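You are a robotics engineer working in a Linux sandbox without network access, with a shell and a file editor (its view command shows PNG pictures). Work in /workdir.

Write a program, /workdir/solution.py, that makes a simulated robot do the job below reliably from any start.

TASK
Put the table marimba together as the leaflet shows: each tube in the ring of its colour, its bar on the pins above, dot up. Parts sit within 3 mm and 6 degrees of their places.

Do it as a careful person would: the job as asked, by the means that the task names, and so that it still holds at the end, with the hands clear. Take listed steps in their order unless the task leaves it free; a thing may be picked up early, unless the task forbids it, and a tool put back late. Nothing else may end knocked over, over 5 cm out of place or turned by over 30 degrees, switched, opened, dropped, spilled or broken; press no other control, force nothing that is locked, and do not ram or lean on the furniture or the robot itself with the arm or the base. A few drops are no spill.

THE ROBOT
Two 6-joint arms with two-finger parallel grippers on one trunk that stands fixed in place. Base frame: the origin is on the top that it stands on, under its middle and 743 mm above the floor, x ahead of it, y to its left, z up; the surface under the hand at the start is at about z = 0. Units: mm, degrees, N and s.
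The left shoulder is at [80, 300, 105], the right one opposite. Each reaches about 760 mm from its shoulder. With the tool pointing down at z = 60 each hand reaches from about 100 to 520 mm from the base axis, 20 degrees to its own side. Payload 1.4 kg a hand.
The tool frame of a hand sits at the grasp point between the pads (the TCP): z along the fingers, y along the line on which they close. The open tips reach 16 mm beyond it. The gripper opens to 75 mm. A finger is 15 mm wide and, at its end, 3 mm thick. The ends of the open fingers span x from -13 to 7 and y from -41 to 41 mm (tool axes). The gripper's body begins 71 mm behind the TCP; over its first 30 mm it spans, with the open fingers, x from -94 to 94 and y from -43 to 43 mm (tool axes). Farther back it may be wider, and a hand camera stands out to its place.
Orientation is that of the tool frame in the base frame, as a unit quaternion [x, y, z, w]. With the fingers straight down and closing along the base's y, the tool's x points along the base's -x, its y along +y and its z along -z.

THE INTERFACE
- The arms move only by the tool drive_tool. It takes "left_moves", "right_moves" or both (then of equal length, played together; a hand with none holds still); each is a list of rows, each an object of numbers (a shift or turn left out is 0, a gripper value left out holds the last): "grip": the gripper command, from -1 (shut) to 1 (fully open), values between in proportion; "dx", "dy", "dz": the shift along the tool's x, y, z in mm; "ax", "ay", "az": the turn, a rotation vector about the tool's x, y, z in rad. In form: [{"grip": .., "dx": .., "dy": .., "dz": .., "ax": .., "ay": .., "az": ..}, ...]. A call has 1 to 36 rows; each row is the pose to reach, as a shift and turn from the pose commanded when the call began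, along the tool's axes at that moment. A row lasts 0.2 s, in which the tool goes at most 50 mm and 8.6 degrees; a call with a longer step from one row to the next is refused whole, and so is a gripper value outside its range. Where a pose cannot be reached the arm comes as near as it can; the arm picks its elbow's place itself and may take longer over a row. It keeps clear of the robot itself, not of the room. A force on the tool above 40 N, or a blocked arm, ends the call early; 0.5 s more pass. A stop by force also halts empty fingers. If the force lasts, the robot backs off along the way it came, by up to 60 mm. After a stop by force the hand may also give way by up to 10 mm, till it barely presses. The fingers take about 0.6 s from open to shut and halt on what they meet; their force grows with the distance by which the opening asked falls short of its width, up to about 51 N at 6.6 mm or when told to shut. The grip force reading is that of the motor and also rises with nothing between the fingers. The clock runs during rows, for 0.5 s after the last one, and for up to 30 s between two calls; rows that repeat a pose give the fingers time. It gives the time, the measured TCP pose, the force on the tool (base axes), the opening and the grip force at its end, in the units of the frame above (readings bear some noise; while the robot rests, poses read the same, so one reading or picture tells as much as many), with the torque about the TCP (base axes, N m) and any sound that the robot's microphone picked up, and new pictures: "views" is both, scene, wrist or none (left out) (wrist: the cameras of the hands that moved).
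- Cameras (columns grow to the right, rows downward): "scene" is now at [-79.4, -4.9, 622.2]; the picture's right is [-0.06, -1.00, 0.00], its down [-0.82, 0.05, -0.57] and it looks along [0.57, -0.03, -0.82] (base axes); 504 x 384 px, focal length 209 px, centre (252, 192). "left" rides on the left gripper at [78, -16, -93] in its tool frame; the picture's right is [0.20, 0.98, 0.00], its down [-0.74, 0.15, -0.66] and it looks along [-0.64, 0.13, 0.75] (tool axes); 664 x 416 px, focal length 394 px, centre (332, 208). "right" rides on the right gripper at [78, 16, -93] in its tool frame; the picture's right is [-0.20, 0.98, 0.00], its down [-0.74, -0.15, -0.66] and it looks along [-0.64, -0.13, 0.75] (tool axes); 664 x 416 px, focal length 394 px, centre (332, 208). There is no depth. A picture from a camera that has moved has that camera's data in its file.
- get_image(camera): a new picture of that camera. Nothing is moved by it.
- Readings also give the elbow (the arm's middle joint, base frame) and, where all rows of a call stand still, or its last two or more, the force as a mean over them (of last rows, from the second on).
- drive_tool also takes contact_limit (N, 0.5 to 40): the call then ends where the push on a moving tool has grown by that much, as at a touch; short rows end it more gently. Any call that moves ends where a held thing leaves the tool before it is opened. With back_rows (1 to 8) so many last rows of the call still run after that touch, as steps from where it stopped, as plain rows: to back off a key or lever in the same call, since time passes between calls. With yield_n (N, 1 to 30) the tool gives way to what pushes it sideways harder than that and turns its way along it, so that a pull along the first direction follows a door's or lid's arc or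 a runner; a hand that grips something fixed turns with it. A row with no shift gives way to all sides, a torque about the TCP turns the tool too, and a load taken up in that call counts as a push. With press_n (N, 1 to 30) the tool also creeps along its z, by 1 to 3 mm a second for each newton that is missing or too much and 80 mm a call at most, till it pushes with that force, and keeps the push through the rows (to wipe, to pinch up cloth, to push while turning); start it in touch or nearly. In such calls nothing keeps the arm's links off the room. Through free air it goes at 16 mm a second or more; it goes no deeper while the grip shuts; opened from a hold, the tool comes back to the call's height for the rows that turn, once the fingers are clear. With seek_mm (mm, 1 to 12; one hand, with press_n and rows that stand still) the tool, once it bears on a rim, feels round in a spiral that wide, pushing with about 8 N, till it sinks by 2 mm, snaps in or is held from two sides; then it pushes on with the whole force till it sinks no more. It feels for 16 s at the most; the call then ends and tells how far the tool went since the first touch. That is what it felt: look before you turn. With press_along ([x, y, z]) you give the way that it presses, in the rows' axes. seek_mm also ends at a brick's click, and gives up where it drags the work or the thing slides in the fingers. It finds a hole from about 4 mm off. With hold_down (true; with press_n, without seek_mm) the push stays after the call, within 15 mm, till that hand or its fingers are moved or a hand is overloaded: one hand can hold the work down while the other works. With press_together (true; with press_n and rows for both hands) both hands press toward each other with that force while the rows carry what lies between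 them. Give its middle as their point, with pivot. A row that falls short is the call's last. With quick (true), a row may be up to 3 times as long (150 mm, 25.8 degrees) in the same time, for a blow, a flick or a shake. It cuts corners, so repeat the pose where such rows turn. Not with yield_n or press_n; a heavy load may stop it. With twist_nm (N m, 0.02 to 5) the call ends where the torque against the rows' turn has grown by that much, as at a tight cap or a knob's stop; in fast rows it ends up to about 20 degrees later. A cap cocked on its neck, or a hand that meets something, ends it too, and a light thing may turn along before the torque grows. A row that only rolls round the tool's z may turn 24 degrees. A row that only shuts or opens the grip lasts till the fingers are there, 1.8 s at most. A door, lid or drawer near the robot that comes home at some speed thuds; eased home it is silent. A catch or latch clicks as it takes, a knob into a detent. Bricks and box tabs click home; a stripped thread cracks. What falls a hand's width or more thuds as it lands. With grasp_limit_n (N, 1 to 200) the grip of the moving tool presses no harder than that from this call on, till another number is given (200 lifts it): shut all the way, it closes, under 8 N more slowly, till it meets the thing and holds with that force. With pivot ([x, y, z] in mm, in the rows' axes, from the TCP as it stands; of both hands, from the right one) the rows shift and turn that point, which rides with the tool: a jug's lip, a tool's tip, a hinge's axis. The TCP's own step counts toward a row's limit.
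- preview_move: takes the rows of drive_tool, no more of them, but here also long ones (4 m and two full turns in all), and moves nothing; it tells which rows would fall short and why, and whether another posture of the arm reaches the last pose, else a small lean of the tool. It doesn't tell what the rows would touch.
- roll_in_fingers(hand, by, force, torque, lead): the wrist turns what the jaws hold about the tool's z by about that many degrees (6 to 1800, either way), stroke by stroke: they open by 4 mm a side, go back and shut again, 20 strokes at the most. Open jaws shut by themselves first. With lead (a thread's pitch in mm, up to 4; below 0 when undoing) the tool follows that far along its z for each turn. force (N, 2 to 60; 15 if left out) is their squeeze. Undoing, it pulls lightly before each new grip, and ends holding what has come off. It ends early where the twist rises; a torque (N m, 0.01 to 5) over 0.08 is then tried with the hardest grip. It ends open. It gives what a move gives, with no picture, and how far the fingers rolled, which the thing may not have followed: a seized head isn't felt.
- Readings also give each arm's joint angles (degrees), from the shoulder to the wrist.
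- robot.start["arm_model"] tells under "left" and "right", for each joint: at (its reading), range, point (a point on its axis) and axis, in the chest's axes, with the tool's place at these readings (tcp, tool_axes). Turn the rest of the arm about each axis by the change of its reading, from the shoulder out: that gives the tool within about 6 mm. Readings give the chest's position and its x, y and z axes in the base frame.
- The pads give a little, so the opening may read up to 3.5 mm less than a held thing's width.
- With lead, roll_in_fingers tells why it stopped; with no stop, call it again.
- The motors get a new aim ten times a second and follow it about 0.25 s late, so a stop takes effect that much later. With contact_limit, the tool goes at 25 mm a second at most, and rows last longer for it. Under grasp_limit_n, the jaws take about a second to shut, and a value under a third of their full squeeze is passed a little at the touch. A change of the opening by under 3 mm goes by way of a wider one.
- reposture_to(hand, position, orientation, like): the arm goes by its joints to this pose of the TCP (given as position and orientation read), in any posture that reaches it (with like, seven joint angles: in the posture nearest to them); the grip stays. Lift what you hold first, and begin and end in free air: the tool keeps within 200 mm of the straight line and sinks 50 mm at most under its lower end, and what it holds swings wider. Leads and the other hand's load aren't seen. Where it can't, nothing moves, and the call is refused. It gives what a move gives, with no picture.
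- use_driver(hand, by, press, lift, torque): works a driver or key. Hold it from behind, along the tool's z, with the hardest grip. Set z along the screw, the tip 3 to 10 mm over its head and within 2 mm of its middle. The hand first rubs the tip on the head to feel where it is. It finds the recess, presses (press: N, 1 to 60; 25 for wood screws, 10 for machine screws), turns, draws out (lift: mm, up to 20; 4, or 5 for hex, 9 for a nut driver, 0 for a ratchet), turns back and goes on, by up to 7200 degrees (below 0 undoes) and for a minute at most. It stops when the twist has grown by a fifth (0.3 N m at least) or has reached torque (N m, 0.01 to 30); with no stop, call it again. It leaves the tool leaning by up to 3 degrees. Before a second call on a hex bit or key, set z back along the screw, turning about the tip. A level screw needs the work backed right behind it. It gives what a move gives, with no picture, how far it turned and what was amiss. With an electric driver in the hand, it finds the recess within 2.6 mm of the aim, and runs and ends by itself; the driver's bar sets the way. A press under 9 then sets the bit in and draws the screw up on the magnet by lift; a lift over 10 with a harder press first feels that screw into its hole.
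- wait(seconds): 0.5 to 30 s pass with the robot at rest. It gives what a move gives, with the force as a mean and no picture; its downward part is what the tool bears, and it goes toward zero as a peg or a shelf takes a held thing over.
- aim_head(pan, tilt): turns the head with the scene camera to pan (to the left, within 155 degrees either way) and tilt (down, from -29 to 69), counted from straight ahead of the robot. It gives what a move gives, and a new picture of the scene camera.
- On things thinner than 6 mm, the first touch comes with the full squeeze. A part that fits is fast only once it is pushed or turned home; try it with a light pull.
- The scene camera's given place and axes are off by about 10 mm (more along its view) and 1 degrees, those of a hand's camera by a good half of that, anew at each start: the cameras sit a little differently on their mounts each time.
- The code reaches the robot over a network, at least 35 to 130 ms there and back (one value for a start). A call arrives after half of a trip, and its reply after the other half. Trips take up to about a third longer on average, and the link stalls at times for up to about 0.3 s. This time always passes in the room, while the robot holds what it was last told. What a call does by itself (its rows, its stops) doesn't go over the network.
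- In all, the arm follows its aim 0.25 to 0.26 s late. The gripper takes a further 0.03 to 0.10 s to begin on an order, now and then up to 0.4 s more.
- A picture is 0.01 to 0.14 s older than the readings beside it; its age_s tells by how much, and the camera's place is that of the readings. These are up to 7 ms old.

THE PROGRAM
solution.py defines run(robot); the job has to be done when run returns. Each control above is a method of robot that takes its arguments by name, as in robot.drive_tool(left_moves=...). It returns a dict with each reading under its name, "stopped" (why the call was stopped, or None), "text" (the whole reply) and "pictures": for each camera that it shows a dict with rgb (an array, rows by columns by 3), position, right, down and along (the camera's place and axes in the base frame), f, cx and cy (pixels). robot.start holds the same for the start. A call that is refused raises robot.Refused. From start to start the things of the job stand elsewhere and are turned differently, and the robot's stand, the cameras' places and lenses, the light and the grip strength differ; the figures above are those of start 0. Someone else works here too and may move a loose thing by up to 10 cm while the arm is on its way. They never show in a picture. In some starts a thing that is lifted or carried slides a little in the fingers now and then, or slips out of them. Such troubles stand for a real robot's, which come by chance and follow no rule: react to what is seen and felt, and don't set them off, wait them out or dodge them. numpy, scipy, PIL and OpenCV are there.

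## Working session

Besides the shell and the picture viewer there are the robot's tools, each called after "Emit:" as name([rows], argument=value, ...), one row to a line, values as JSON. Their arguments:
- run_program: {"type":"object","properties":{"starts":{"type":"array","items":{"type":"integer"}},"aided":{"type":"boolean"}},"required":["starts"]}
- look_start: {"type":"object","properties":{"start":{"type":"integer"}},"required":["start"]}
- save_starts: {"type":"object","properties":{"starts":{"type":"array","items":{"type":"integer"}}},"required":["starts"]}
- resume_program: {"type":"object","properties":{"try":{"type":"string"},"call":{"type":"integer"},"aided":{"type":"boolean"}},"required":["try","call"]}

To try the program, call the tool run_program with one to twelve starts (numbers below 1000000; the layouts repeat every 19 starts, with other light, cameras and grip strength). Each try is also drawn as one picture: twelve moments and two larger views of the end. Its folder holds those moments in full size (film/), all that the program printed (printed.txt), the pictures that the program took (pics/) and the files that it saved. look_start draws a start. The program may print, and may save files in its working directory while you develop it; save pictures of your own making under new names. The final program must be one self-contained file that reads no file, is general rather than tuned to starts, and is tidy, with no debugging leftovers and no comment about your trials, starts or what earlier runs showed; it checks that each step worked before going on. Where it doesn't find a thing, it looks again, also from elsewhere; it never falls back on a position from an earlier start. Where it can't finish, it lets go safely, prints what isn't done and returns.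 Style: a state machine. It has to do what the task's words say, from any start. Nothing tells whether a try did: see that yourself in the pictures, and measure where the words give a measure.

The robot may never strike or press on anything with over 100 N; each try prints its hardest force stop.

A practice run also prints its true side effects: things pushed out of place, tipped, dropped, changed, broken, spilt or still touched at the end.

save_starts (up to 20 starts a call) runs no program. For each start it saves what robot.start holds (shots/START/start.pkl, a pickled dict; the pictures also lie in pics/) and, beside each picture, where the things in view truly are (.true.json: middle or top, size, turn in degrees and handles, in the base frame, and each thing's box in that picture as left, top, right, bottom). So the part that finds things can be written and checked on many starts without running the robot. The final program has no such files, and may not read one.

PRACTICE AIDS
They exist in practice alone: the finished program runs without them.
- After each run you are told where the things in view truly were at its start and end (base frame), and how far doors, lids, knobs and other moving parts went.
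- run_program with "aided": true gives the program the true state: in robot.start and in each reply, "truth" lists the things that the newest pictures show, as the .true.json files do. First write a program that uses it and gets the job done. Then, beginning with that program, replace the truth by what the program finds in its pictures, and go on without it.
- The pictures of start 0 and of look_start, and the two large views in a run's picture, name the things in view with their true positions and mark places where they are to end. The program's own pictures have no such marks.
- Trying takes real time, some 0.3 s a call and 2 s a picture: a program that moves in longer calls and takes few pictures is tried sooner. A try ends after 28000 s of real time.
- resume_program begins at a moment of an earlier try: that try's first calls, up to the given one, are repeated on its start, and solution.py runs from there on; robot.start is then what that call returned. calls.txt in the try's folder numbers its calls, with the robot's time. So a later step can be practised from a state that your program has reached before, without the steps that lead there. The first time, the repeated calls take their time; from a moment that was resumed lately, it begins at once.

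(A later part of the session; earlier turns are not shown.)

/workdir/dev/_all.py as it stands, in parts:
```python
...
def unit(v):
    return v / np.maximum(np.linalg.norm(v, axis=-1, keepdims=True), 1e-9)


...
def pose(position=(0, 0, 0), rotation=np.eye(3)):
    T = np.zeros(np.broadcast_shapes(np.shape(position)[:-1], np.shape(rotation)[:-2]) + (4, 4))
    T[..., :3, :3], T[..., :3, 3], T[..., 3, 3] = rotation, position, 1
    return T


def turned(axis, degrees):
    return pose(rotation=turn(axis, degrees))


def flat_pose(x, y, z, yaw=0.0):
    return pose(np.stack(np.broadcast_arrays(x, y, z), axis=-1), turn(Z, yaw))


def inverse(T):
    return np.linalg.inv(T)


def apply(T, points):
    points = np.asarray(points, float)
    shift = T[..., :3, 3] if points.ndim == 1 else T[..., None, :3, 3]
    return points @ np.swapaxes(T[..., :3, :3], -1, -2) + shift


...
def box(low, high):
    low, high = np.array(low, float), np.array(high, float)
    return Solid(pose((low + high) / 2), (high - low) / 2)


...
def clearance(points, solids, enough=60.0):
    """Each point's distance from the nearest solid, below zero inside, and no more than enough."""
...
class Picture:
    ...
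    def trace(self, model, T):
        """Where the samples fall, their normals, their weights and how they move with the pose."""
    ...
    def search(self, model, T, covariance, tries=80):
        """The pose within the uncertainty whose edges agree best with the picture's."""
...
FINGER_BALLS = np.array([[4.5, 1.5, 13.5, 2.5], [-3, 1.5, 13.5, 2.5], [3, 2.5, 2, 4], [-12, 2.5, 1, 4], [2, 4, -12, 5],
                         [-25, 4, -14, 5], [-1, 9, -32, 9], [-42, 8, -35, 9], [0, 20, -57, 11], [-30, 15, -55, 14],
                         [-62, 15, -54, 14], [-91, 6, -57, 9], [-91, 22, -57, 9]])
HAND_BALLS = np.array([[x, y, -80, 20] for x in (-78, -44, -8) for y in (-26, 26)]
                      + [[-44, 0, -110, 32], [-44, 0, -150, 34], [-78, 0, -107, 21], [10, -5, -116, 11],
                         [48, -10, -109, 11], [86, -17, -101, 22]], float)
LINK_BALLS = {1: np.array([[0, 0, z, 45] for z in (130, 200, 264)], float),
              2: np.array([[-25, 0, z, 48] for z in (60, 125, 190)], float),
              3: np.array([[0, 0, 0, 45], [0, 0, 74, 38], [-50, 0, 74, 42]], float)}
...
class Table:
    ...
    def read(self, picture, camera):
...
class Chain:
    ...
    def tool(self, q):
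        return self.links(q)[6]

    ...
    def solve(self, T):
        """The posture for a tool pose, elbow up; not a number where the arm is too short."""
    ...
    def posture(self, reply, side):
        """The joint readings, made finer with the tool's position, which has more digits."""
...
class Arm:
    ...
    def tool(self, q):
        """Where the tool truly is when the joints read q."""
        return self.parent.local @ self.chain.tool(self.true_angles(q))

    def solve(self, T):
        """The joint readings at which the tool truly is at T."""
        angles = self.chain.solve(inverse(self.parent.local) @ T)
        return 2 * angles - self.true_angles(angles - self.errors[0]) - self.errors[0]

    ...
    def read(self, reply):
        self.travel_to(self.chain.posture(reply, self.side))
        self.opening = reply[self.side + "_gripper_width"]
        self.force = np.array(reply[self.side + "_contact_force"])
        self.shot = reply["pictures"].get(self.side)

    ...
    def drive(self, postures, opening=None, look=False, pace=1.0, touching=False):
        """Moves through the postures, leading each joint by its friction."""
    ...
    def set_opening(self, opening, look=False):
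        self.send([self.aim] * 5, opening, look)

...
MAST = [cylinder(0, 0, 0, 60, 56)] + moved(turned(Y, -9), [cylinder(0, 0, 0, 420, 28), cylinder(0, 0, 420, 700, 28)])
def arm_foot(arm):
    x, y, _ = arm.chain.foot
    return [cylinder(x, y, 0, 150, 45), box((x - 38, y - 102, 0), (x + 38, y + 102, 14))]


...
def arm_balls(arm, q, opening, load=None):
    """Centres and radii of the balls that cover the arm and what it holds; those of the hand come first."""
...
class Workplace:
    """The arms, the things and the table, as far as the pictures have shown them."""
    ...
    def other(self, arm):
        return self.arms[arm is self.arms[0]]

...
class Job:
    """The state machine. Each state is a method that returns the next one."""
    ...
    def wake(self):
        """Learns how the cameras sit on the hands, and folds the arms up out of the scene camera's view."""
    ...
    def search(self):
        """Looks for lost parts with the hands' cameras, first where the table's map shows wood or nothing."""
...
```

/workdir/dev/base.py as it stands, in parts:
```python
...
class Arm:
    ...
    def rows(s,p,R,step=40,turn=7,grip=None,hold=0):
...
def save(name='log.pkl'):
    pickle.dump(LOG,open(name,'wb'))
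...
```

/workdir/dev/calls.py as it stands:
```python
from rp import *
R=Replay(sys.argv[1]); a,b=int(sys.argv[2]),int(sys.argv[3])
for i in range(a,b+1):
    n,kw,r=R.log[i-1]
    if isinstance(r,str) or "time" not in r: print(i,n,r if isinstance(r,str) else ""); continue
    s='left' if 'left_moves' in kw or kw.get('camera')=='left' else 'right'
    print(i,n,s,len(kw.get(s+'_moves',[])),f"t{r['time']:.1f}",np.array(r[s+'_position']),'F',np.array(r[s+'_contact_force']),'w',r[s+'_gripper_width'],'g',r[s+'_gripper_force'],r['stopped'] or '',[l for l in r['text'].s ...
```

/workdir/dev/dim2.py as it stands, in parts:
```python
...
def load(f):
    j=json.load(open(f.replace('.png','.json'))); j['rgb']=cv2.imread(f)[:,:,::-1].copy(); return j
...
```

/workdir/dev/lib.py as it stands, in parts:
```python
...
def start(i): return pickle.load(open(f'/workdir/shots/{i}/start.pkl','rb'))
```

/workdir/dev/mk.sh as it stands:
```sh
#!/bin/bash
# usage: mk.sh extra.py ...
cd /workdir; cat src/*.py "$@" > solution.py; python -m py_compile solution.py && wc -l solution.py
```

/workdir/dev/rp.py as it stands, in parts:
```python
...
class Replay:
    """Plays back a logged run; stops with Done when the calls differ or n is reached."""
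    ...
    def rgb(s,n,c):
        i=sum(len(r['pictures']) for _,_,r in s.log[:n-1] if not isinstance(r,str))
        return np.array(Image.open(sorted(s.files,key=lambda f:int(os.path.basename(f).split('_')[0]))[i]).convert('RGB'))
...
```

View /workdir/view/b.png

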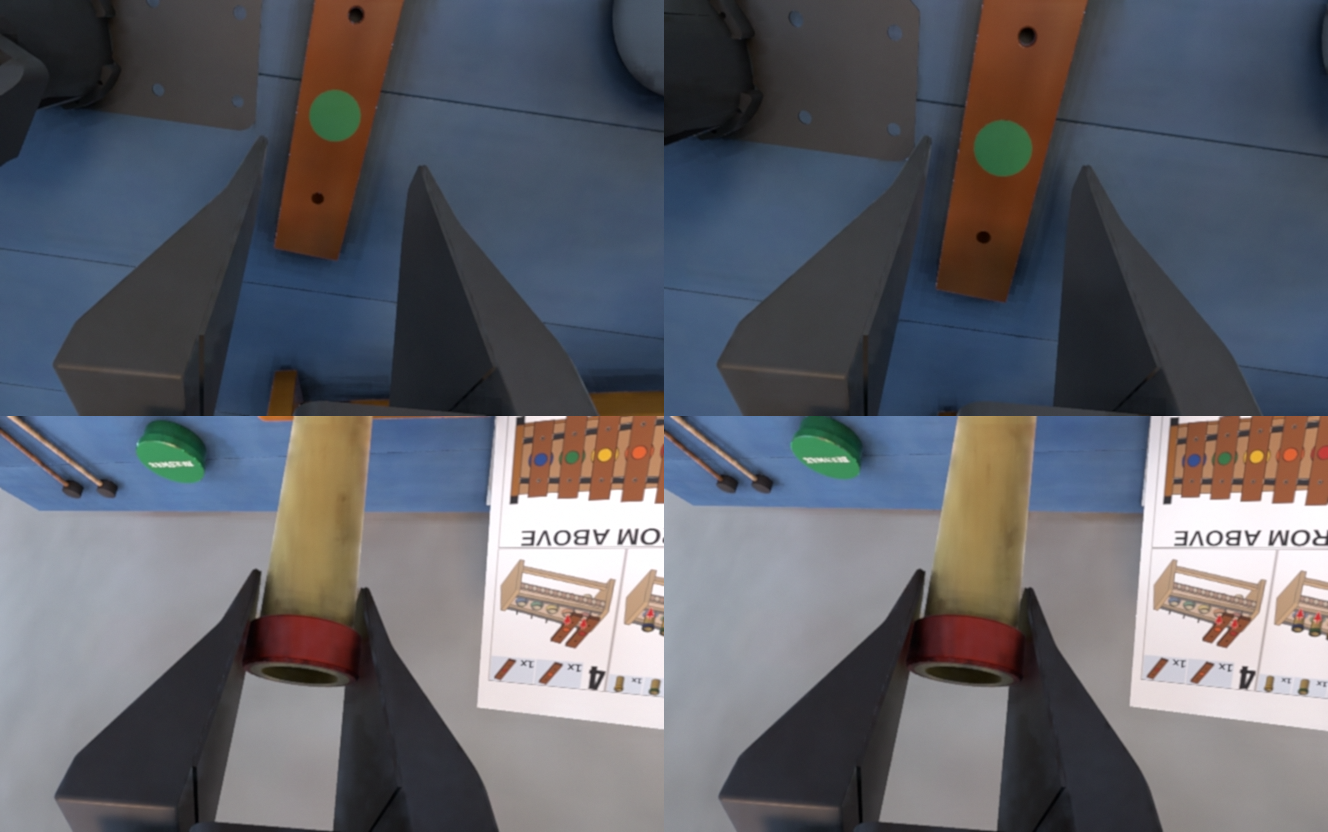

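```bash
cd /workdir/dev; cat > t1.py <<'E'
from rp import *
R=Replay('024_start7')
for i in (259,264,275,286,299):
    t=R.log[i-1][2]['text'].split('\n')
    print(i,[l for l in t if not l.startswith(('left_','right_','time','chest','head'))])
R=Replay('024_start1')
import re
for l in open(R.dir+'/trace.txt'):
    if 'get around' in l:
        i=int(re.search(r'\[(\d+)',l).group(1)); r=R.log[i-1][2]; t=r['text'].split('\n')
        print(l,[l for l in t if not l.startswith(('left_','right_','time','chest','head'))], r['left_position'], r['right_position'],r['left_joint angles'],r['right_joint angles'])
E
python t1.py | cut -c1-700; cat p1.py | head -60
```

```text
259 ["left hand out of reach, approached as far as the arm can: row 3 (row 3: the arm would meet the robot's body; short by 15.0 mm and 1.0 degrees)", "left joints allow a turn about the tool's z of: [0.0, 0.0]"]
264 ["left hand out of reach, approached as far as the arm can: row 1 (row 1: the arm would meet the robot's body; short by 5.0 mm and 0.0 degrees)", "left joints allow a turn about the tool's z of: [0.0, -10.0]"]
275 ["left hand out of reach, approached as far as the arm can: row 1 (row 1: the arm would meet the robot's body; short by 3.0 mm and 0.0 degrees)", "left joints allow a turn about the tool's z of: [10.0, -90.0]"]
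286 ["left hand out of reach, approached as far as the arm can: row 1 (row 1: the arm would meet the robot's body; short by 5.0 mm and 0.0 degrees)", "left joints allow a turn about the tool's z of: [10.0, -30.0]"]
299 ["left hand out of reach, approached as far as the arm can: row 1 (row 1: the arm would meet the robot's body; short by 5.0 mm and 0.0 degrees)", "left joints allow a turn about the tool's z of: [20.0, -20.0]"]
!! [132 355s] fetch: the fingers do not get around the blue tube
 ["right joints allow a turn about the tool's z of: [110.0, -130.0]"] [245.0, 388.5, 279.0] [487.6, -28.4, 48.4] [-25.6, -30.0, 0.0, 95.0, 75.1, 89.9, 0.0] [32.5, 39.2, 0.0, 70.7, 43.3, 91.8, 6.2]
from lib import *
import re,collections
D=pickle.load(open('/workdir/runs/021_start13/prev.pkl','rb')); w=Workplace(type('R',(),dict(start=start(13))))
def gaps(arm,q):
    c,r=arm_balls(arm,q,75); hand,s=c[...,:-6,:],r[:-6]; nf=2*len(FINGER_BALLS)
    foot=clearance(c,arm_foot(arm)[:1],200.)-r; plate=clearance(c,arm_foot(arm)[1:],200.)-r
    ua=(np.linalg.norm(hand[...,None,:]-c[...,None,-3:-1,:],axis=-1)-s[:,None]-45).min(-1); mast=clearance(c,MAST,200.)-r; of=clearance(c,arm_foot(w.other(arm)),200.)-r
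    return dict(f_foot=foot[...,:nf].min(-1),h_foot=foot[...,nf:-9].min(-1),w_foot=foot[...,-9:-6].min(-1),plate=plate[...,:-6].min(-1),ua=ua.min(-1),f_mast=mast[...,:nf].min(-1),h_mast=mast[...,nf:-9].min(-1),l_mast=mast[...,-9:].min(-1),of=of.min(-1))
why=collections.Counter(); S=collections.defaultdict(list); OK=collections.defaultdict(list)
for side,path,t in D:
    arm=w.arms[side=='right']; m=re.search(r'\(row (\d+): ([^;]*)',t); G=gaps(arm,path)
    why[m.group(2) if m else t[:40]]+=1
    n=int(m.group(1))-1 if m else 36
    if m and 'body' in m.group(2):
        k=min(G,key=lambda k:G[k][n]); S[k].append((round(G[k][n]),round(G[k][n-1]),path[n].round()))
    if n>0:
        for k in G: OK[k].append(G[k][:n].min())
print(why)
for k in S: print(k,len(S[k]),sorted([s[0] for s in S[k]])[::-1][:40])
for k in OK: print('ok',k,np.sort(OK[k])[:12].round())
arm=w.arms[1]; print({k:v.round() for k,v in gaps(arm,np.array([98.7,-49.5,146.5,65.6,121.3,45.9])).items()})
for k in S:
    for s in sorted(S[k],key=lambda s:-s[0])[:5]: print(k,s)
```

```bash
cd /workdir/dev; cat > t1.py <<'E'
from rp import *
R=Replay('024_start7')
w=Workplace(type('R',(),dict(start=R.start)))
def gaps(arm,q):
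    c,r=arm_balls(arm,q,50); hand,s=c[...,:-6,:],r[:-6]; nf=2*len(FINGER_BALLS)
    o=w.other(arm)
    mast=clearance(c,MAST,200.)-r; of=clearance(c,arm_foot(o)[:1],200.)-r; op=clearance(c,arm_foot(o)[1:],200.)-r
    oc,orr=arm_balls(o,o.PARKED,75); oa=(np.linalg.norm(c[:,None]-oc,axis=-1)-r[:,None]-orr).min(-1)
    return {k:(int(v.argmin())-len(v),round(v.min())) for k,v in dict(mast=mast,of=of,op=op,oa=oa).items()}, mast[-12:].round()
for i in (258,259,260,264,275,286,299):
    r=R.log[i-1][2]; a=w.arms[0]; q=a.chain.posture(r,'left'); print(i,q,gaps(a,q))
print(len(FINGER_BALLS),len(HAND_BALLS)); print(LINK_BALLS); print(HAND_BALLS)
E
python t1.py | cut -c1-400; python p1.py | cut -c1-300 | head -30
```

```text
258 [76.09 45.51 51.69 81.78 74.7  68.3 ] ({'mast': (-47, 95), 'of': (-26, 57), 'op': (-33, 70), 'oa': (-10, 65)}, array([163., 139., 111., 155., 162., 158., 102., 114., 146., 151., 124., 110.]))
259 [77.02 45.17 57.78 75.39 74.69 69.1 ] ({'mast': (-45, 93), 'of': (-26, 51), 'op': (-33, 46), 'oa': (-10, 64)}, array([158., 136., 110., 155., 162., 158.,  97., 108., 139., 150., 122., 107.]))
260 [77.03 45.2  57.61 75.61 74.89 69.1 ] ({'mast': (-45, 93), 'of': (-26, 51), 'op': (-33, 46), 'oa': (-10, 64)}, array([158., 136., 110., 155., 162., 158.,  97., 108., 139., 150., 122., 107.]))
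264 [77.12 45.1  58.4  74.81 74.89 69.2 ] ({'mast': (-45, 92), 'of': (-26, 51), 'op': (-33, 43), 'oa': (-10, 65)}, array([157., 135., 110., 155., 162., 158.,  96., 108., 139., 150., 122., 107.]))
275 [  85.02   39.11   64.3    73.6    70.29 -102.5 ] ({'mast': (-5, 63), 'of': (-38, 50), 'op': (-47, 41), 'oa': (-7, 38)}, array([171., 181., 178., 127., 129., 158.,  68.,  63.,  86., 149., 118.,  95.]))
286 [ 90.75  36.58  69.98  65.79 110.18  83.4 ] ({'mast': (-5, 32), 'of': (-25, 50), 'op': (-34, 35), 'oa': (-7, 14)}, array([114., 110., 102.,  91., 100., 139.,  49.,  32.,  51., 149., 116.,  90.]))
299 [ 96.5   33.01  81.51  54.41 106.6  -90.7 ] ({'mast': (-5, 3), 'of': (-39, 52), 'op': (-46, 38), 'oa': (-7, 23)}, array([129., 155., 166.,  50.,  65., 106.,  38.,   3.,  11., 153., 120.,  92.]))
13 12
{1: array([[  0.,   0., 130.,  45.],
       [  0.,   0., 200.,  45.],
       [  0.,   0., 264.,  45.]]), 2: array([[-25.,   0.,  60.,  48.],
       [-25.,   0., 125.,  48.],
       [-25.,   0., 190.,  48.]]), 3: array([[  0.,   0.,   0.,  45.],
       [  0.,   0.,  74.,  38.],
       [-50.,   0.,  74.,  42.]])}
[[ -78.  -26.  -80.   20.]
 [ -78.   26.  -80.   20.]
 [ -44.  -26.  -80.   20.]
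 [ -44.   26.  -80.   20.]
 [  -8.  -26.  -80.   20.]
 [  -8.   26.  -80.   20.]
 [ -44.    0. -110.   32.]
 [ -44.    0. -150.   34.]
 [ -78.    0. -107.   21.]
 [  10.   -5. -116.   11.]
 [  48.  -10. -109.   11.]
 [  86.  -17. -101.   22.]]
Counter({"the arm would meet the robot's body": 331, 'every row is in reach': 76, 'the arm would meet the other arm': 20, 'joint 6 at its end (1 is at the shoulder)': 5, 'joint 4 at its end (1 is at the shoulder)': 5, "the arm can't take that pose from this posture": 2, 'joint 4, 6 at its end (1 is 
ua 37 [32, 21, 9, 6, 5, 4, 4, 3, 3, 2, 1, 1, 1, 0, -1, -2, -3, -3, -4, -4, -5, -5, -5, -6, -7, -7, -7, -9, -11, -11, -13, -14, -15, -16, -17, -17, -19]
h_foot 108 [26, 21, 20, 17, 16, 15, 15, 15, 14, 14, 13, 13, 11, 10, 9, 9, 9, 8, 8, 8, 7, 7, 7, 7, 6, 6, 6, 6, 6, 5, 5, 5, 5, 5, 4, 3, 3, 3, 2, 2]
f_foot 87 [28, 24, 24, 23, 21, 20, 19, 17, 15, 15, 15, 15, 14, 14, 14, 14, 14, 13, 13, 13, 13, 13, 13, 12, 12, 12, 11, 11, 11, 11, 11, 10, 10, 10, 10, 10, 10, 9, 9, 9]
f_mast 36 [42, 11, 11, 9, 9, 8, 8, 5, 1, -4, -5, -6, -6, -7, -7, -8, -8, -9, -10, -10, -11, -11, -14, -15, -16, -17, -20, -20, -21, -23, -23, -25, -26, -27, -27, -28]
l_mast 25 [20, 11, 9, 5, 0, -13, -15, -19, -19, -20, -21, -24, -25, -27, -29, -29, -29, -32, -33, -36, -37, -37, -38, -41, -51]
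h_mast 15 [6, 6, 0, -1, -6, -7, -9, -9, -12, -12, -12, -13, -15, -18, -23]
of 5 [38, 26, 13, 13, 7]
plate 15 [28, 28, 25, 25, 25, 23, 22, 18, 15, 14, 14, 13, 12, 11, 10]
w_foot 3 [8, 8, -9]
ok f_foot [-11.  -6.  -5.  -4.  -3.  -3.  -2.  -2.  -1.  -1.  -1.  -0.]
ok h_foot [-19. -19. -18. -16. -14. -14. -14. -13. -12. -12. -11. -11.]
ok w_foot [-5. -3. -3. -3.  1.  6.  9. 10. 12. 14. 14. 17.]
ok plate [11. 12. 13. 14. 15. 15. 16. 16. 16. 18. 18. 21.]
ok ua [-17. -15. -15. -14. -13. -12. -11. -11. -10.  -9.  -6.  -5.]
ok f_mast [-29. -27. -26. -25. -25. -21. -19. -18. -18. -15. -13. -13.]
ok h_mast [-32. -20. -17. -16. -15. -14. -14. -14. -12. -11. -10.  -7.]
ok l_mast [-53. -49. -48. -41. -33. -30. -30. -29. -28. -27. -26. -21.]
ok of [ 6.  7. 10. 11. 12. 14. 15. 18. 22. 23. 24. 34.]
{'f_foot': np.float64(25.0), 'h_foot': np.float64(8.0), 'w_foot': np.float64(60.0), 'plate': np.float64(59.0), 'ua': np.float64(94.0), 'f_mast': np.float64(107.0), 'h_mast': np.float64(133.0), 'l_mast': np.float64(110.0), 'of': np.float64(152.0)}
ua (32, 33, array([-86.,  11., 123.,  82.,  76.,  14.]))
ua (21, 22, array([-63.,  -4., 131.,  76., 112., -23.]))
ua (9, 11, array([-93.,   6., 128.,  74., 111.,  -4.]))
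ua (6, 8, array([-68.,   0., 127.,  76., 104., -11.]))
ua (5, 12, array([ 81.,  -4., 129.,  77.,  84.,   4.]))
h_foot (26, 27, array([122., -32., 137.,  70.,  62., -60.]))
h_foot (21, 24, array([-95., -19., 145.,  72.,  38., -91.]))
h_foot (20, 21, array([109., -52., 146.,  40., 125.,  14.]))
h_foot (17, 19, array([ 48., -39., 149.,  35.,  84.,   3.]))
h_foot (16, 18, array([-47., -46., 154.,  65., 139.,  71.]))
```

```bash
cd /workdir; cat > dev/e10.py <<'E'

import pickle
def run(robot):
    job=Job(robot); job.wake(); w=job.work; D=[]
    L,R=w.arms
    def probe(arm,x,y,yaw,grip):
        cur=arm.chain.tool(arm.aim); rows=[]
        R0=flat_pose(x,y,0,yaw)@turned(Y,180)
        for z in np.r_[200,np.arange(130,9,-4)]:
            step=inverse(cur)@pose(z*Z)@R0
            v=np.r_[step[:3,3],Rotation.from_matrix(step[:3,:3]).as_rotvec()]
            rows.append({**dict(zip(("dx","dy","dz","ax","ay","az"),v.tolist())),'grip':grip})
        try: t=robot.preview_move(**{arm.side+'_moves':rows})['text']
        except robot.Refused as e: t='REF '+str(e)
        D.append((arm.side,x,y,yaw,grip,t))
    T=flat_pose(220,-120,220,-45)@turned(Y,180)
    q=L.chain.solve(T); L.drive([L.PARKED+[60,0,0,0,0,0],q],opening=50)
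    for yaw in (0,-90):
        for x in range(40,221,20):
            for y in range(-260,-119,20): probe(L,x,y,yaw,0.33)
    for g in (-1,1):
        for y in range(-220,-119,10): probe(L,80,y,0,g)
    L.set_opening(10)
    for y in range(-220,-119,10): probe(L,80,y,0,-0.75)
    L.drive([L.PARKED+[60,0,0,0,0,0],L.PARKED])
    T=flat_pose(220,-160,200,45)@turned(Y,180)
    q=R.chain.solve(T); R.drive([q],opening=50)
    for yaw in (0,90):
        for x in range(40,221,20):
            for y in range(-240,-99,20): probe(R,x,y,yaw,0.33)
    pickle.dump(D,open('prev.pkl','wb'))
E
dev/mk.sh dev/e10.py
```

```text
2158 solution.py
```

Emit:
run_program(starts=[0], aided=true)

```text
start 0: the program crashed; ended at 9 s after 2 calls; force stops 0; side effects: none; picture: runs/025_start0/film.png
truly, at the start (base frame, mm): marimba frame middle [446.0, -158.0, 81.0], turned -176.0 degrees; red-collared tube middle [357.0, 382.0, 53.0], turned 31.0 degrees; red-dotted bar middle [499.0, -381.0, 8.0], turned -178.0 degrees; orange-dotted bar middle [373.0, 74.0, 8.0], turned 47.0 degrees; yellow-collared tube middle [96.0, 148.0, 40.0], turned 60.0 degrees; yellow-dotted bar middle [136.0, -136.0, 8.0], turned 49.0 degrees; green-collared tube middle [222.0, 273.0, 35.0], turned -114.0 degrees; green-dotted bar middle [352.0, -369.0, 8.0], turned 160.0 degrees; blue-dotted bar middle [144.0, 1.0, 8.0], turned -70.0 degrees; leaflet middle [636.0, 218.0, 133.0], turned -88.0 degrees; beeswax tin lid middle [660.0, -340.0, 27.0], turned -90.0 degrees; beeswax tin middle [660.0, -340.0, 15.0], turned -90.0 degrees; marimba mallet middle [640.0, -520.0, 11.0], turned -86.0 degrees; marimba mallet middle [640.0, -570.0, 11.0], turned -95.0 degrees
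truly, at the end (base frame, mm): marimba frame middle [446.0, -158.0, 81.0], turned -176.0 degrees; red-collared tube middle [357.0, 382.0, 53.0], turned 31.0 degrees; red-dotted bar middle [499.0, -381.0, 8.0], turned -178.0 degrees; orange-collared tube middle [368.0, -503.0, 47.0], turned -145.0 degrees; orange-dotted bar middle [373.0, 74.0, 8.0], turned 47.0 degrees; yellow-collared tube middle [96.0, 148.0, 40.0], turned 60.0 degrees; yellow-dotted bar middle [136.0, -136.0, 8.0], turned 49.0 degrees; green-collared tube middle [222.0, 273.0, 35.0], turned -114.0 degrees; green-dotted bar middle [352.0, -369.0, 8.0], turned 160.0 degrees; blue-collared tube middle [203.0, -397.0, 31.0], turned 144.0 degrees; blue-dotted bar middle [144.0, 1.0, 8.0], turned -70.0 degrees
Traceback (most recent call last):
  File "solution.py", line 2144, in run
    q=L.chain.solve(T); L.drive([L.PARKED+[60,0,0,0,0,0],q],opening=50)
                        ~~~~~~~^^^^^^^^^^^^^^^^^^^^^^^^^^^^^^^^^^^^^^^^
  File "solution.py", line 1183, in drive
    goals = self.paced([start, *postures], pace)
  File "solution.py", line 1166, in paced
    path = densified(postures, 2.0)
  File "solution.py", line 122, in densified
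    n = max(1, int(np.ceil(np.abs(b - a).max() / step)))
               ~~~^^^^^^^^^^^^^^^^^^^^^^^^^^^^^^^^^^^^^
ValueError: cannot convert float NaN to integer
```

```bash
cd /workdir; sed -i 's/T=flat_pose(220,-120,220,-45)@turned(Y,180)/T=flat_pose(200,-60,150,-45)@turned(Y,180)/; s/np.r_\[200,np.arange(130,9,-4)\]/np.r_[110,np.arange(106,9,-3)]/; s/T=flat_pose(220,-160,200,45)/T=flat_pose(240,-160,150,45)/' dev/e10.py; dev/mk.sh dev/e10.py; cd dev; python - <<'E'
from lib import *
w=Workplace(type('R',(),dict(start=start(0))))
print(w.arms[0].chain.solve(flat_pose(200,-60,150,-45)@turned(Y,180)),w.arms[1].chain.solve(flat_pose(240,-160,150,45)@turned(Y,180)))
print(w.arms[0].chain.solve(flat_pose(80,-160,110,0)@turned(Y,180)),w.arms[0].chain.solve(flat_pose(200,-220,110,0)@turned(Y,180)),w.arms[0].chain.solve(flat_pose(120,-180,30,0)@turned(Y,180)))
print(w.arms[0].chain.low,w.arms[0].chain.high)
E
```

```text
2158 solution.py
[66.38 39.61 45.21 95.18 90.   21.38] [39.01  0.07 98.85 81.08 90.   -5.99]
[82.08 50.88 34.71 94.41 90.   82.08] [70.52   nan   nan   nan 90.   70.52] [77.78 56.3  43.19 80.51 90.   77.78]
[-148.  -88.    2.  -88.    2. -118.] [173. 118. 175.  88. 178. 118.]
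```

```bash
cd /workdir; python - <<'E'
s=open('dev/e10.py').read()
s=s.replace("R0=flat_pose(x,y,0,yaw)@turned(Y,180)","R0=pose((x,y,0))@turned(unit(np.cross(np.array([x,y,0.])-arm.chain.foot*[1,1,0],Z)),tilt)@turned(Z,yaw)@turned(Y,180)")
s=s.replace("def probe(arm,x,y,yaw,grip):","def probe(arm,x,y,yaw,grip,tilt=20):").replace("probe(R,x,y,yaw,0.33)","probe(R,x,y,yaw,0.33,0)").replace("D.append((arm.side,x,y,yaw,grip,t))","D.append((arm.side,x,y,yaw,grip,tilt,t))")
s=s.replace("for y in range(-260,-119,20)","for y in range(-240,-119,20)")
open('dev/e10.py','w').write(s)
E
dev/mk.sh dev/e10.py
```

```text
2158 solution.py
```

Emit:
run_program(starts=[0], aided=true)

```text
start 0: the program ran to its end; ended at 46 s after 339 calls; force stops 0; side effects: none; picture: runs/026_start0/film.png
truly, at the start (base frame, mm): marimba frame middle [446.0, -158.0, 81.0], turned -176.0 degrees; red-collared tube middle [357.0, 382.0, 53.0], turned 31.0 degrees; red-dotted bar middle [499.0, -381.0, 8.0], turned -178.0 degrees; orange-dotted bar middle [373.0, 74.0, 8.0], turned 47.0 degrees; yellow-collared tube middle [96.0, 148.0, 40.0], turned 60.0 degrees; yellow-dotted bar middle [136.0, -136.0, 8.0], turned 49.0 degrees; green-collared tube middle [222.0, 273.0, 35.0], turned -114.0 degrees; green-dotted bar middle [352.0, -369.0, 8.0], turned 160.0 degrees; blue-dotted bar middle [144.0, 1.0, 8.0], turned -70.0 degrees; leaflet middle [636.0, 218.0, 133.0], turned -88.0 degrees; beeswax tin lid middle [660.0, -340.0, 27.0], turned -90.0 degrees; beeswax tin middle [660.0, -340.0, 15.0], turned -90.0 degrees; marimba mallet middle [640.0, -520.0, 11.0], turned -86.0 degrees; marimba mallet middle [640.0, -570.0, 11.0], turned -95.0 degrees
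truly, at the end (base frame, mm): marimba frame middle [446.0, -158.0, 81.0], turned -176.0 degrees; red-collared tube middle [357.0, 382.0, 53.0], turned 31.0 degrees; red-dotted bar middle [499.0, -381.0, 8.0], turned -178.0 degrees; orange-collared tube middle [368.0, -503.0, 47.0], turned -145.0 degrees; orange-dotted bar middle [373.0, 74.0, 8.0], turned 47.0 degrees; yellow-collared tube middle [96.0, 148.0, 40.0], turned 60.0 degrees; yellow-dotted bar middle [136.0, -136.0, 8.0], turned 49.0 degrees; green-collared tube middle [222.0, 273.0, 35.0], turned -114.0 degrees; green-dotted bar middle [352.0, -369.0, 8.0], turned 160.0 degrees; blue-collared tube middle [203.0, -397.0, 31.0], turned 144.0 degrees; blue-dotted bar middle [144.0, 1.0, 8.0], turned -70.0 degrees
```

```bash
cd /workdir/dev; cat > p2.py <<'E'
import pickle,re,numpy as np,collections
D=pickle.load(open('/workdir/runs/026_start0/prev.pkl','rb')); zs=np.r_[110,np.arange(106,9,-3)]
G=collections.defaultdict(dict)
for side,x,y,yaw,grip,tilt,t in D:
    m=re.search(r'\(row (\d+): ([^;]*)',t)
    v='.' if not m else f"{zs[int(m.group(1))-1]}{'' if 'body' in m.group(2) else 'o' if 'other' in m.group(2) else 'j'}"
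    G[side,yaw,grip][x,y]=v
for k,g in G.items():
    print(k); ys=sorted({y for x,y in g}); print('    ',*[f'{y:5d}' for y in ys])
    for x in sorted({x for x,y in g}): print(f'{x:4d}',*[f'{g.get((x,y),""):>5s}' for y in ys])
print(D[20][-1])
E
python p2.py
```

```text
('left', 0, 0.33)
      -240  -220  -200  -180  -160  -140  -120
  40  110o    70    52    52    52     .     .
  60  110o   79o    52    52    52     .     .
  80  110o   85o    52    52     .     .     .
 100  110o    49    52     .     .     .     .
 120     .     .     .     .     .     .     .
 140     .     .     .     .     .     .     .
 160     .     .     .     .     .     .     .
 180     .     .     .     .     .     .     .
 200  110j     .     .     .     .     .     .
 220  110j     .     .     .     .     .     .
('left', -90, 0.33)
      -240  -220  -200  -180  -160  -140  -120
  40  110o  110o  110o  110o    10    31    34
  60  110o  110o  110o    58     .     .     .
  80  110j  110o  110o    61    13     .     .
 100  110j  110o  106o    49    10     .     .
 120  110j  110j   64o    22     .     .     .
 140  110j  110j   34o     .     .     .     .
 160  110j  110j     .     .     .     .     .
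 180  110j  110j     .     .     .     .     .
 200  110j  110j     .     .     .     .     .
 220  110j  110j  110j     .     .     .     .
('left', 0, -1)
      -220  -210  -200  -190  -180  -170  -160  -150  -140  -130  -120
  80   85o    52    52    52    52    52     .     .     .     .     .
('left', 0, 1)
      -220  -210  -200  -190  -180  -170  -160  -150  -140  -130  -120
  80   85o    52    52    52    52    52     .     .     .     .     .
('left', 0, -0.75)
      -220  -210  -200  -190  -180  -170  -160  -150  -140  -130  -120
  80    64    64    64    58     .     .     .     .     .     .     .
('right', 0, 0.33)
      -240  -220  -200  -180  -160  -140  -120  -100
  40   110   110   103    70    70     .     .     .
  60   110   110   100    70    70    10     .     .
  80   110   110    94    70    70     .     .     .
 100   110   110    76    70    19     .     .     .
 120   110    79     .     .     .     .     .     .
 140     .     .     .     .     .     .     .     .
 160     .     .     .     .     .     .     .     .
 180     .     .     .     .     .     .     .     .
 200     .     .     .     .     .     .     .     .
 220     .     .     .     .     .     .     .     .
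('right', 90, 0.33)
      -240  -220  -200  -180  -160  -140  -120  -100
  40   110    73    73    70    40     .    37   106
  60   110   110   103    79    61    28    37    61
  80   110   110   103    82    67    37     .    37
 100   110   100    88    76    58    13     .     .
 120   110    79    76    64    46     .     .     .
 140    79    40    46    37     .     .     .     .
 160     .     .     .     .     .     .     .     .
 180     .     .     .     .     .     .     .     .
 200     .     .     .     .     .     .     .     .
 220     .     .     .     .     .     .     .     .
every row is in reach
```

```bash
cd /workdir/dev; cat > p3.py <<'E'
from lib import *
import re
D=pickle.load(open('/workdir/runs/026_start0/prev.pkl','rb')); zs=np.r_[110,np.arange(106,9,-3)]
w=Workplace(type('R',(),dict(start=start(0)))); x0,y0,_=w.arms[1].chain.foot; print(x0,y0)
print(FINGER_BALLS)
for H in (30,45,55,65):
  B=[box((x0-38,y0-102,0),(x0+38,y0+102,H))]
  for sd in ('left','right'):
    bl,ok=[],[]
    for side,x,y,yaw,grip,tilt,t in D:
        if grip!=0.33 or side!=sd: continue
        arm=w.arms[side=='right']
        R0=pose((x,y,0))@turned(unit(np.cross(np.array([x,y,0.])-arm.chain.foot*[1,1,0],Z)),tilt)@turned(Z,yaw)@turned(Y,180)
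        T=pose(zs[:,None]*Z)@R0; f=FINGER_BALLS+[0,25,0,0]; b=np.vstack([f,f*[1,-1,1,1]])
        g=(clearance(apply(T,b[:,:3]),B,200.)-b[:,3]).min(-1)
        m=re.search(r'\(row (\d+): ([^;]*)',t); n=int(m.group(1))-1 if m else len(zs)
        if m and 'body' in m.group(2) and n>0 and y<-130: bl.append(g[n])
        if n>0: ok.append(g[:n].min())
    print(H,sd,'blocked',np.sort(bl)[::-1].round().astype(int),'ok',np.sort(ok)[:10].round())
E
python p3.py
```

```text
60.0 -299.9
[[  4.5   1.5  13.5   2.5]
 [ -3.    1.5  13.5   2.5]
 [  3.    2.5   2.    4. ]
 [-12.    2.5   1.    4. ]
 [  2.    4.  -12.    5. ]
 [-25.    4.  -14.    5. ]
 [ -1.    9.  -32.    9. ]
 [-42.    8.  -35.    9. ]
 [  0.   20.  -57.   11. ]
 [-30.   15.  -55.   14. ]
 [-62.   15.  -54.   14. ]
 [-91.    6.  -57.    9. ]
 [-91.   22.  -57.    9. ]]
30 left blocked [40 19 18 18 17 16 16 16 16 16 16 16 16 15 14 14 10  2 -4] ok [-5. -2.  2.  6.  6.  7. 11. 12. 13. 14.]
30 right blocked [57 57 57 54 54 51 51 51 48 42 38 38 37 36 35 35 34 33 33 31 31 30 30 27 27 27 26 26 26 24 24 24 24 22 18 17 13 13  4] ok [ 5. 13. 14. 15. 15. 17. 18. 18. 18. 18.]
45 left blocked [35  9  9  8  7  7  7  6  5  1  1  1  1  1  1  1  1 -4 -6] ok [-5. -5. -4.  3.  4.  4.  4.  4.  4.  4.]
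45 right blocked [51 51 50 42 42 42 39 39 33 32 31 31 31 31 27 25 24 23 22 20 18 16 15 15 15 14 14 14 13 12 12 12 10 10  9  9  9  9 -1] ok [ 1. 10. 11. 12. 12. 12. 12. 12. 13. 14.]
55 left blocked [29  7  6  6  5  2  2  1  1 -4 -5 -5 -6 -9 -9 -9 -9 -9 -9] ok [-7. -6. -6. -6. -6. -6. -6. -6. -5. -5.]
55 right blocked [51 50 49 32 32 32 31 31 31 31 31 29 29 23 18 17 17 16 16 15 13 11 11  9  9  9  8  8  8  7  5  5  2  2 -1 -1 -1 -1 -4] ok [-4.  2.  2.  2.  2.  5.  5.  6.  7.  7.]
65 left blocked [ 24   6   6   2   2   1   1   1   0  -4  -5  -5  -6 -14 -14 -14 -19 -19 -19] ok [-16. -16. -16. -14. -14. -14.  -7.  -6.  -6.  -5.]
65 right blocked [ 50  50  47  31  31  31  31  31  22  22  22  19  19  15  13  13  12  11  11  11  11  11   7   7   7   7   6   2   2  -2  -4  -5  -5  -5  -8  -8 -11 -11 -11] ok [-8. -8. -8. -5. -5. -5. -4. -2. -2.  1.]
```

```bash
cd /workdir/dev; cat sub.py; grep -B12 -A12 "get around" ../runs/024_start1/trace.txt | cut -c1-150; python calls.py 024_start1 125 134; cat > t1.py <<'E'
from rp import *
R=Replay('024_start1')
ii=[i for i in range(124,135) if R.log[i-1][2]['pictures']]; print(ii)
im=[R.rgb(i,list(R.log[i-1][2]['pictures'])[0]) for i in ii][:3]
Image.fromarray(np.hstack([i for i in im if i.shape==im[0].shape])).save('/workdir/view/b.png')
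E
python t1.py
```

```text
def sub(f,a,b):
    import glob
    p=glob.glob(f'/workdir/src/{f}*')[0]; s=open(p).read(); assert s.count(a)==1,(f,s.count(a),a); open(p,'w').write(s.replace(a,b))
     [116 322s] track green tube True q 0.84 s 87 err [-1.1  2.9  0.1]
     [116 322s] track frame True q 0.94 s 401 err [-1.6  2.  -0.2] yaw -0.3
[126 338s] verify
     [126 338s] track frame True q 0.92 s 417 err [-1.6  2.  -0.2] yaw -0.3
     [126 338s] track green tube True q 0.98 s 88 err [-1.7  2.7  1.3]
!! [126 338s] The green tube is in place.
[126 338s] choose
[126 338s] fetch blue tube right cost 6.0 pitch 25 seat
     [128 348s] track frame True q 0.78 s 30 err [-1.7  2.1 -0.2] yaw -0.3
     [128 348s] track blue tube True q 0.99 s 90 err [-2.1  0.7  0.2]
     [129 351s] track blue tube True q 0.95 s 107 err [-2.5  0.7  0.2]
     [131 353s] track blue tube True q 0.90 s 123 err [-2.6  0.5  0.2]
!! [132 355s] fetch: the fingers do not get around the blue tube
[132 355s] recover
[134 358s] survey
     [136 363s] track frame True q 0.69 s 95 err [-2.2  1.6 -0.3] yaw -0.3
[136 363s] choose
[136 363s] fetch blue tube right cost 8.4 pitch 30 seat
     [137 371s] track frame True q 0.66 s 68 err [-2.4  1.4 -0.3] yaw -0.4
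     [137 371s] track blue tube True q 0.84 s 40 err [-2.8  1.   0.2]
     [138 374s] track blue tube True q 0.90 s 100 err [-2.9  1.   0.2]
     [141 378s] track blue tube True q 0.93 s 137 err [-3.   0.9  0.2]
[145 385s] seat
     [146 392s] track blue tube True q 0.80 s 103 err [-3.1  0.4  0.2]
     [146 392s] track frame True q 0.80 s 260 err [-2.9  1.5 -0.4] yaw -0.4
125 drive_tool left 5 t336.9 [250.  154.5 159.3] F [ 0.4 -0.4 -0.3] w 46.2 g 0.0  
126 drive_tool left 5 t338.5 [247.5 161.8 203.5] F [-0.8  0.8 -0.7] w 46.2 g 0.1  
127 drive_tool left 21 t344.5 [245.2 388.3 279.4] F [-0.2 -0.8  0.7] w 46.2 g 0.2  
128 drive_tool right 17 t348.5 [444.1 -29.6 184.5] F [-1.7 -0.7 -0.1] w 75.1 g 0.2  
129 drive_tool right 8 t351.2 [465.3 -39.6 119.1] F [-0.5  0.1 -0.4] w 49.9 g 0.1  
130 drive_tool right 5 t353.0 [481.9 -30.4  77.4] F [0.6 1.  0.9] w 49.9 g 0.0  
131 get_image 
132 drive_tool right 5 t354.9 [487.6 -28.4  48.4] F [-1.4 -1.8 -0.6] w 49.9 g 0.1  
133 drive_tool right 4 t356.4 [480.7 -32.8  56. ] F [-0.5  0.  -0.1] w 49.9 g 0.1  
134 drive_tool right 4 t357.8 [468.9 -37.9  79.4] F [-1.3 -0.1 -1. ] w 49.9 g 0.0  
[126, 128, 129, 131]
```

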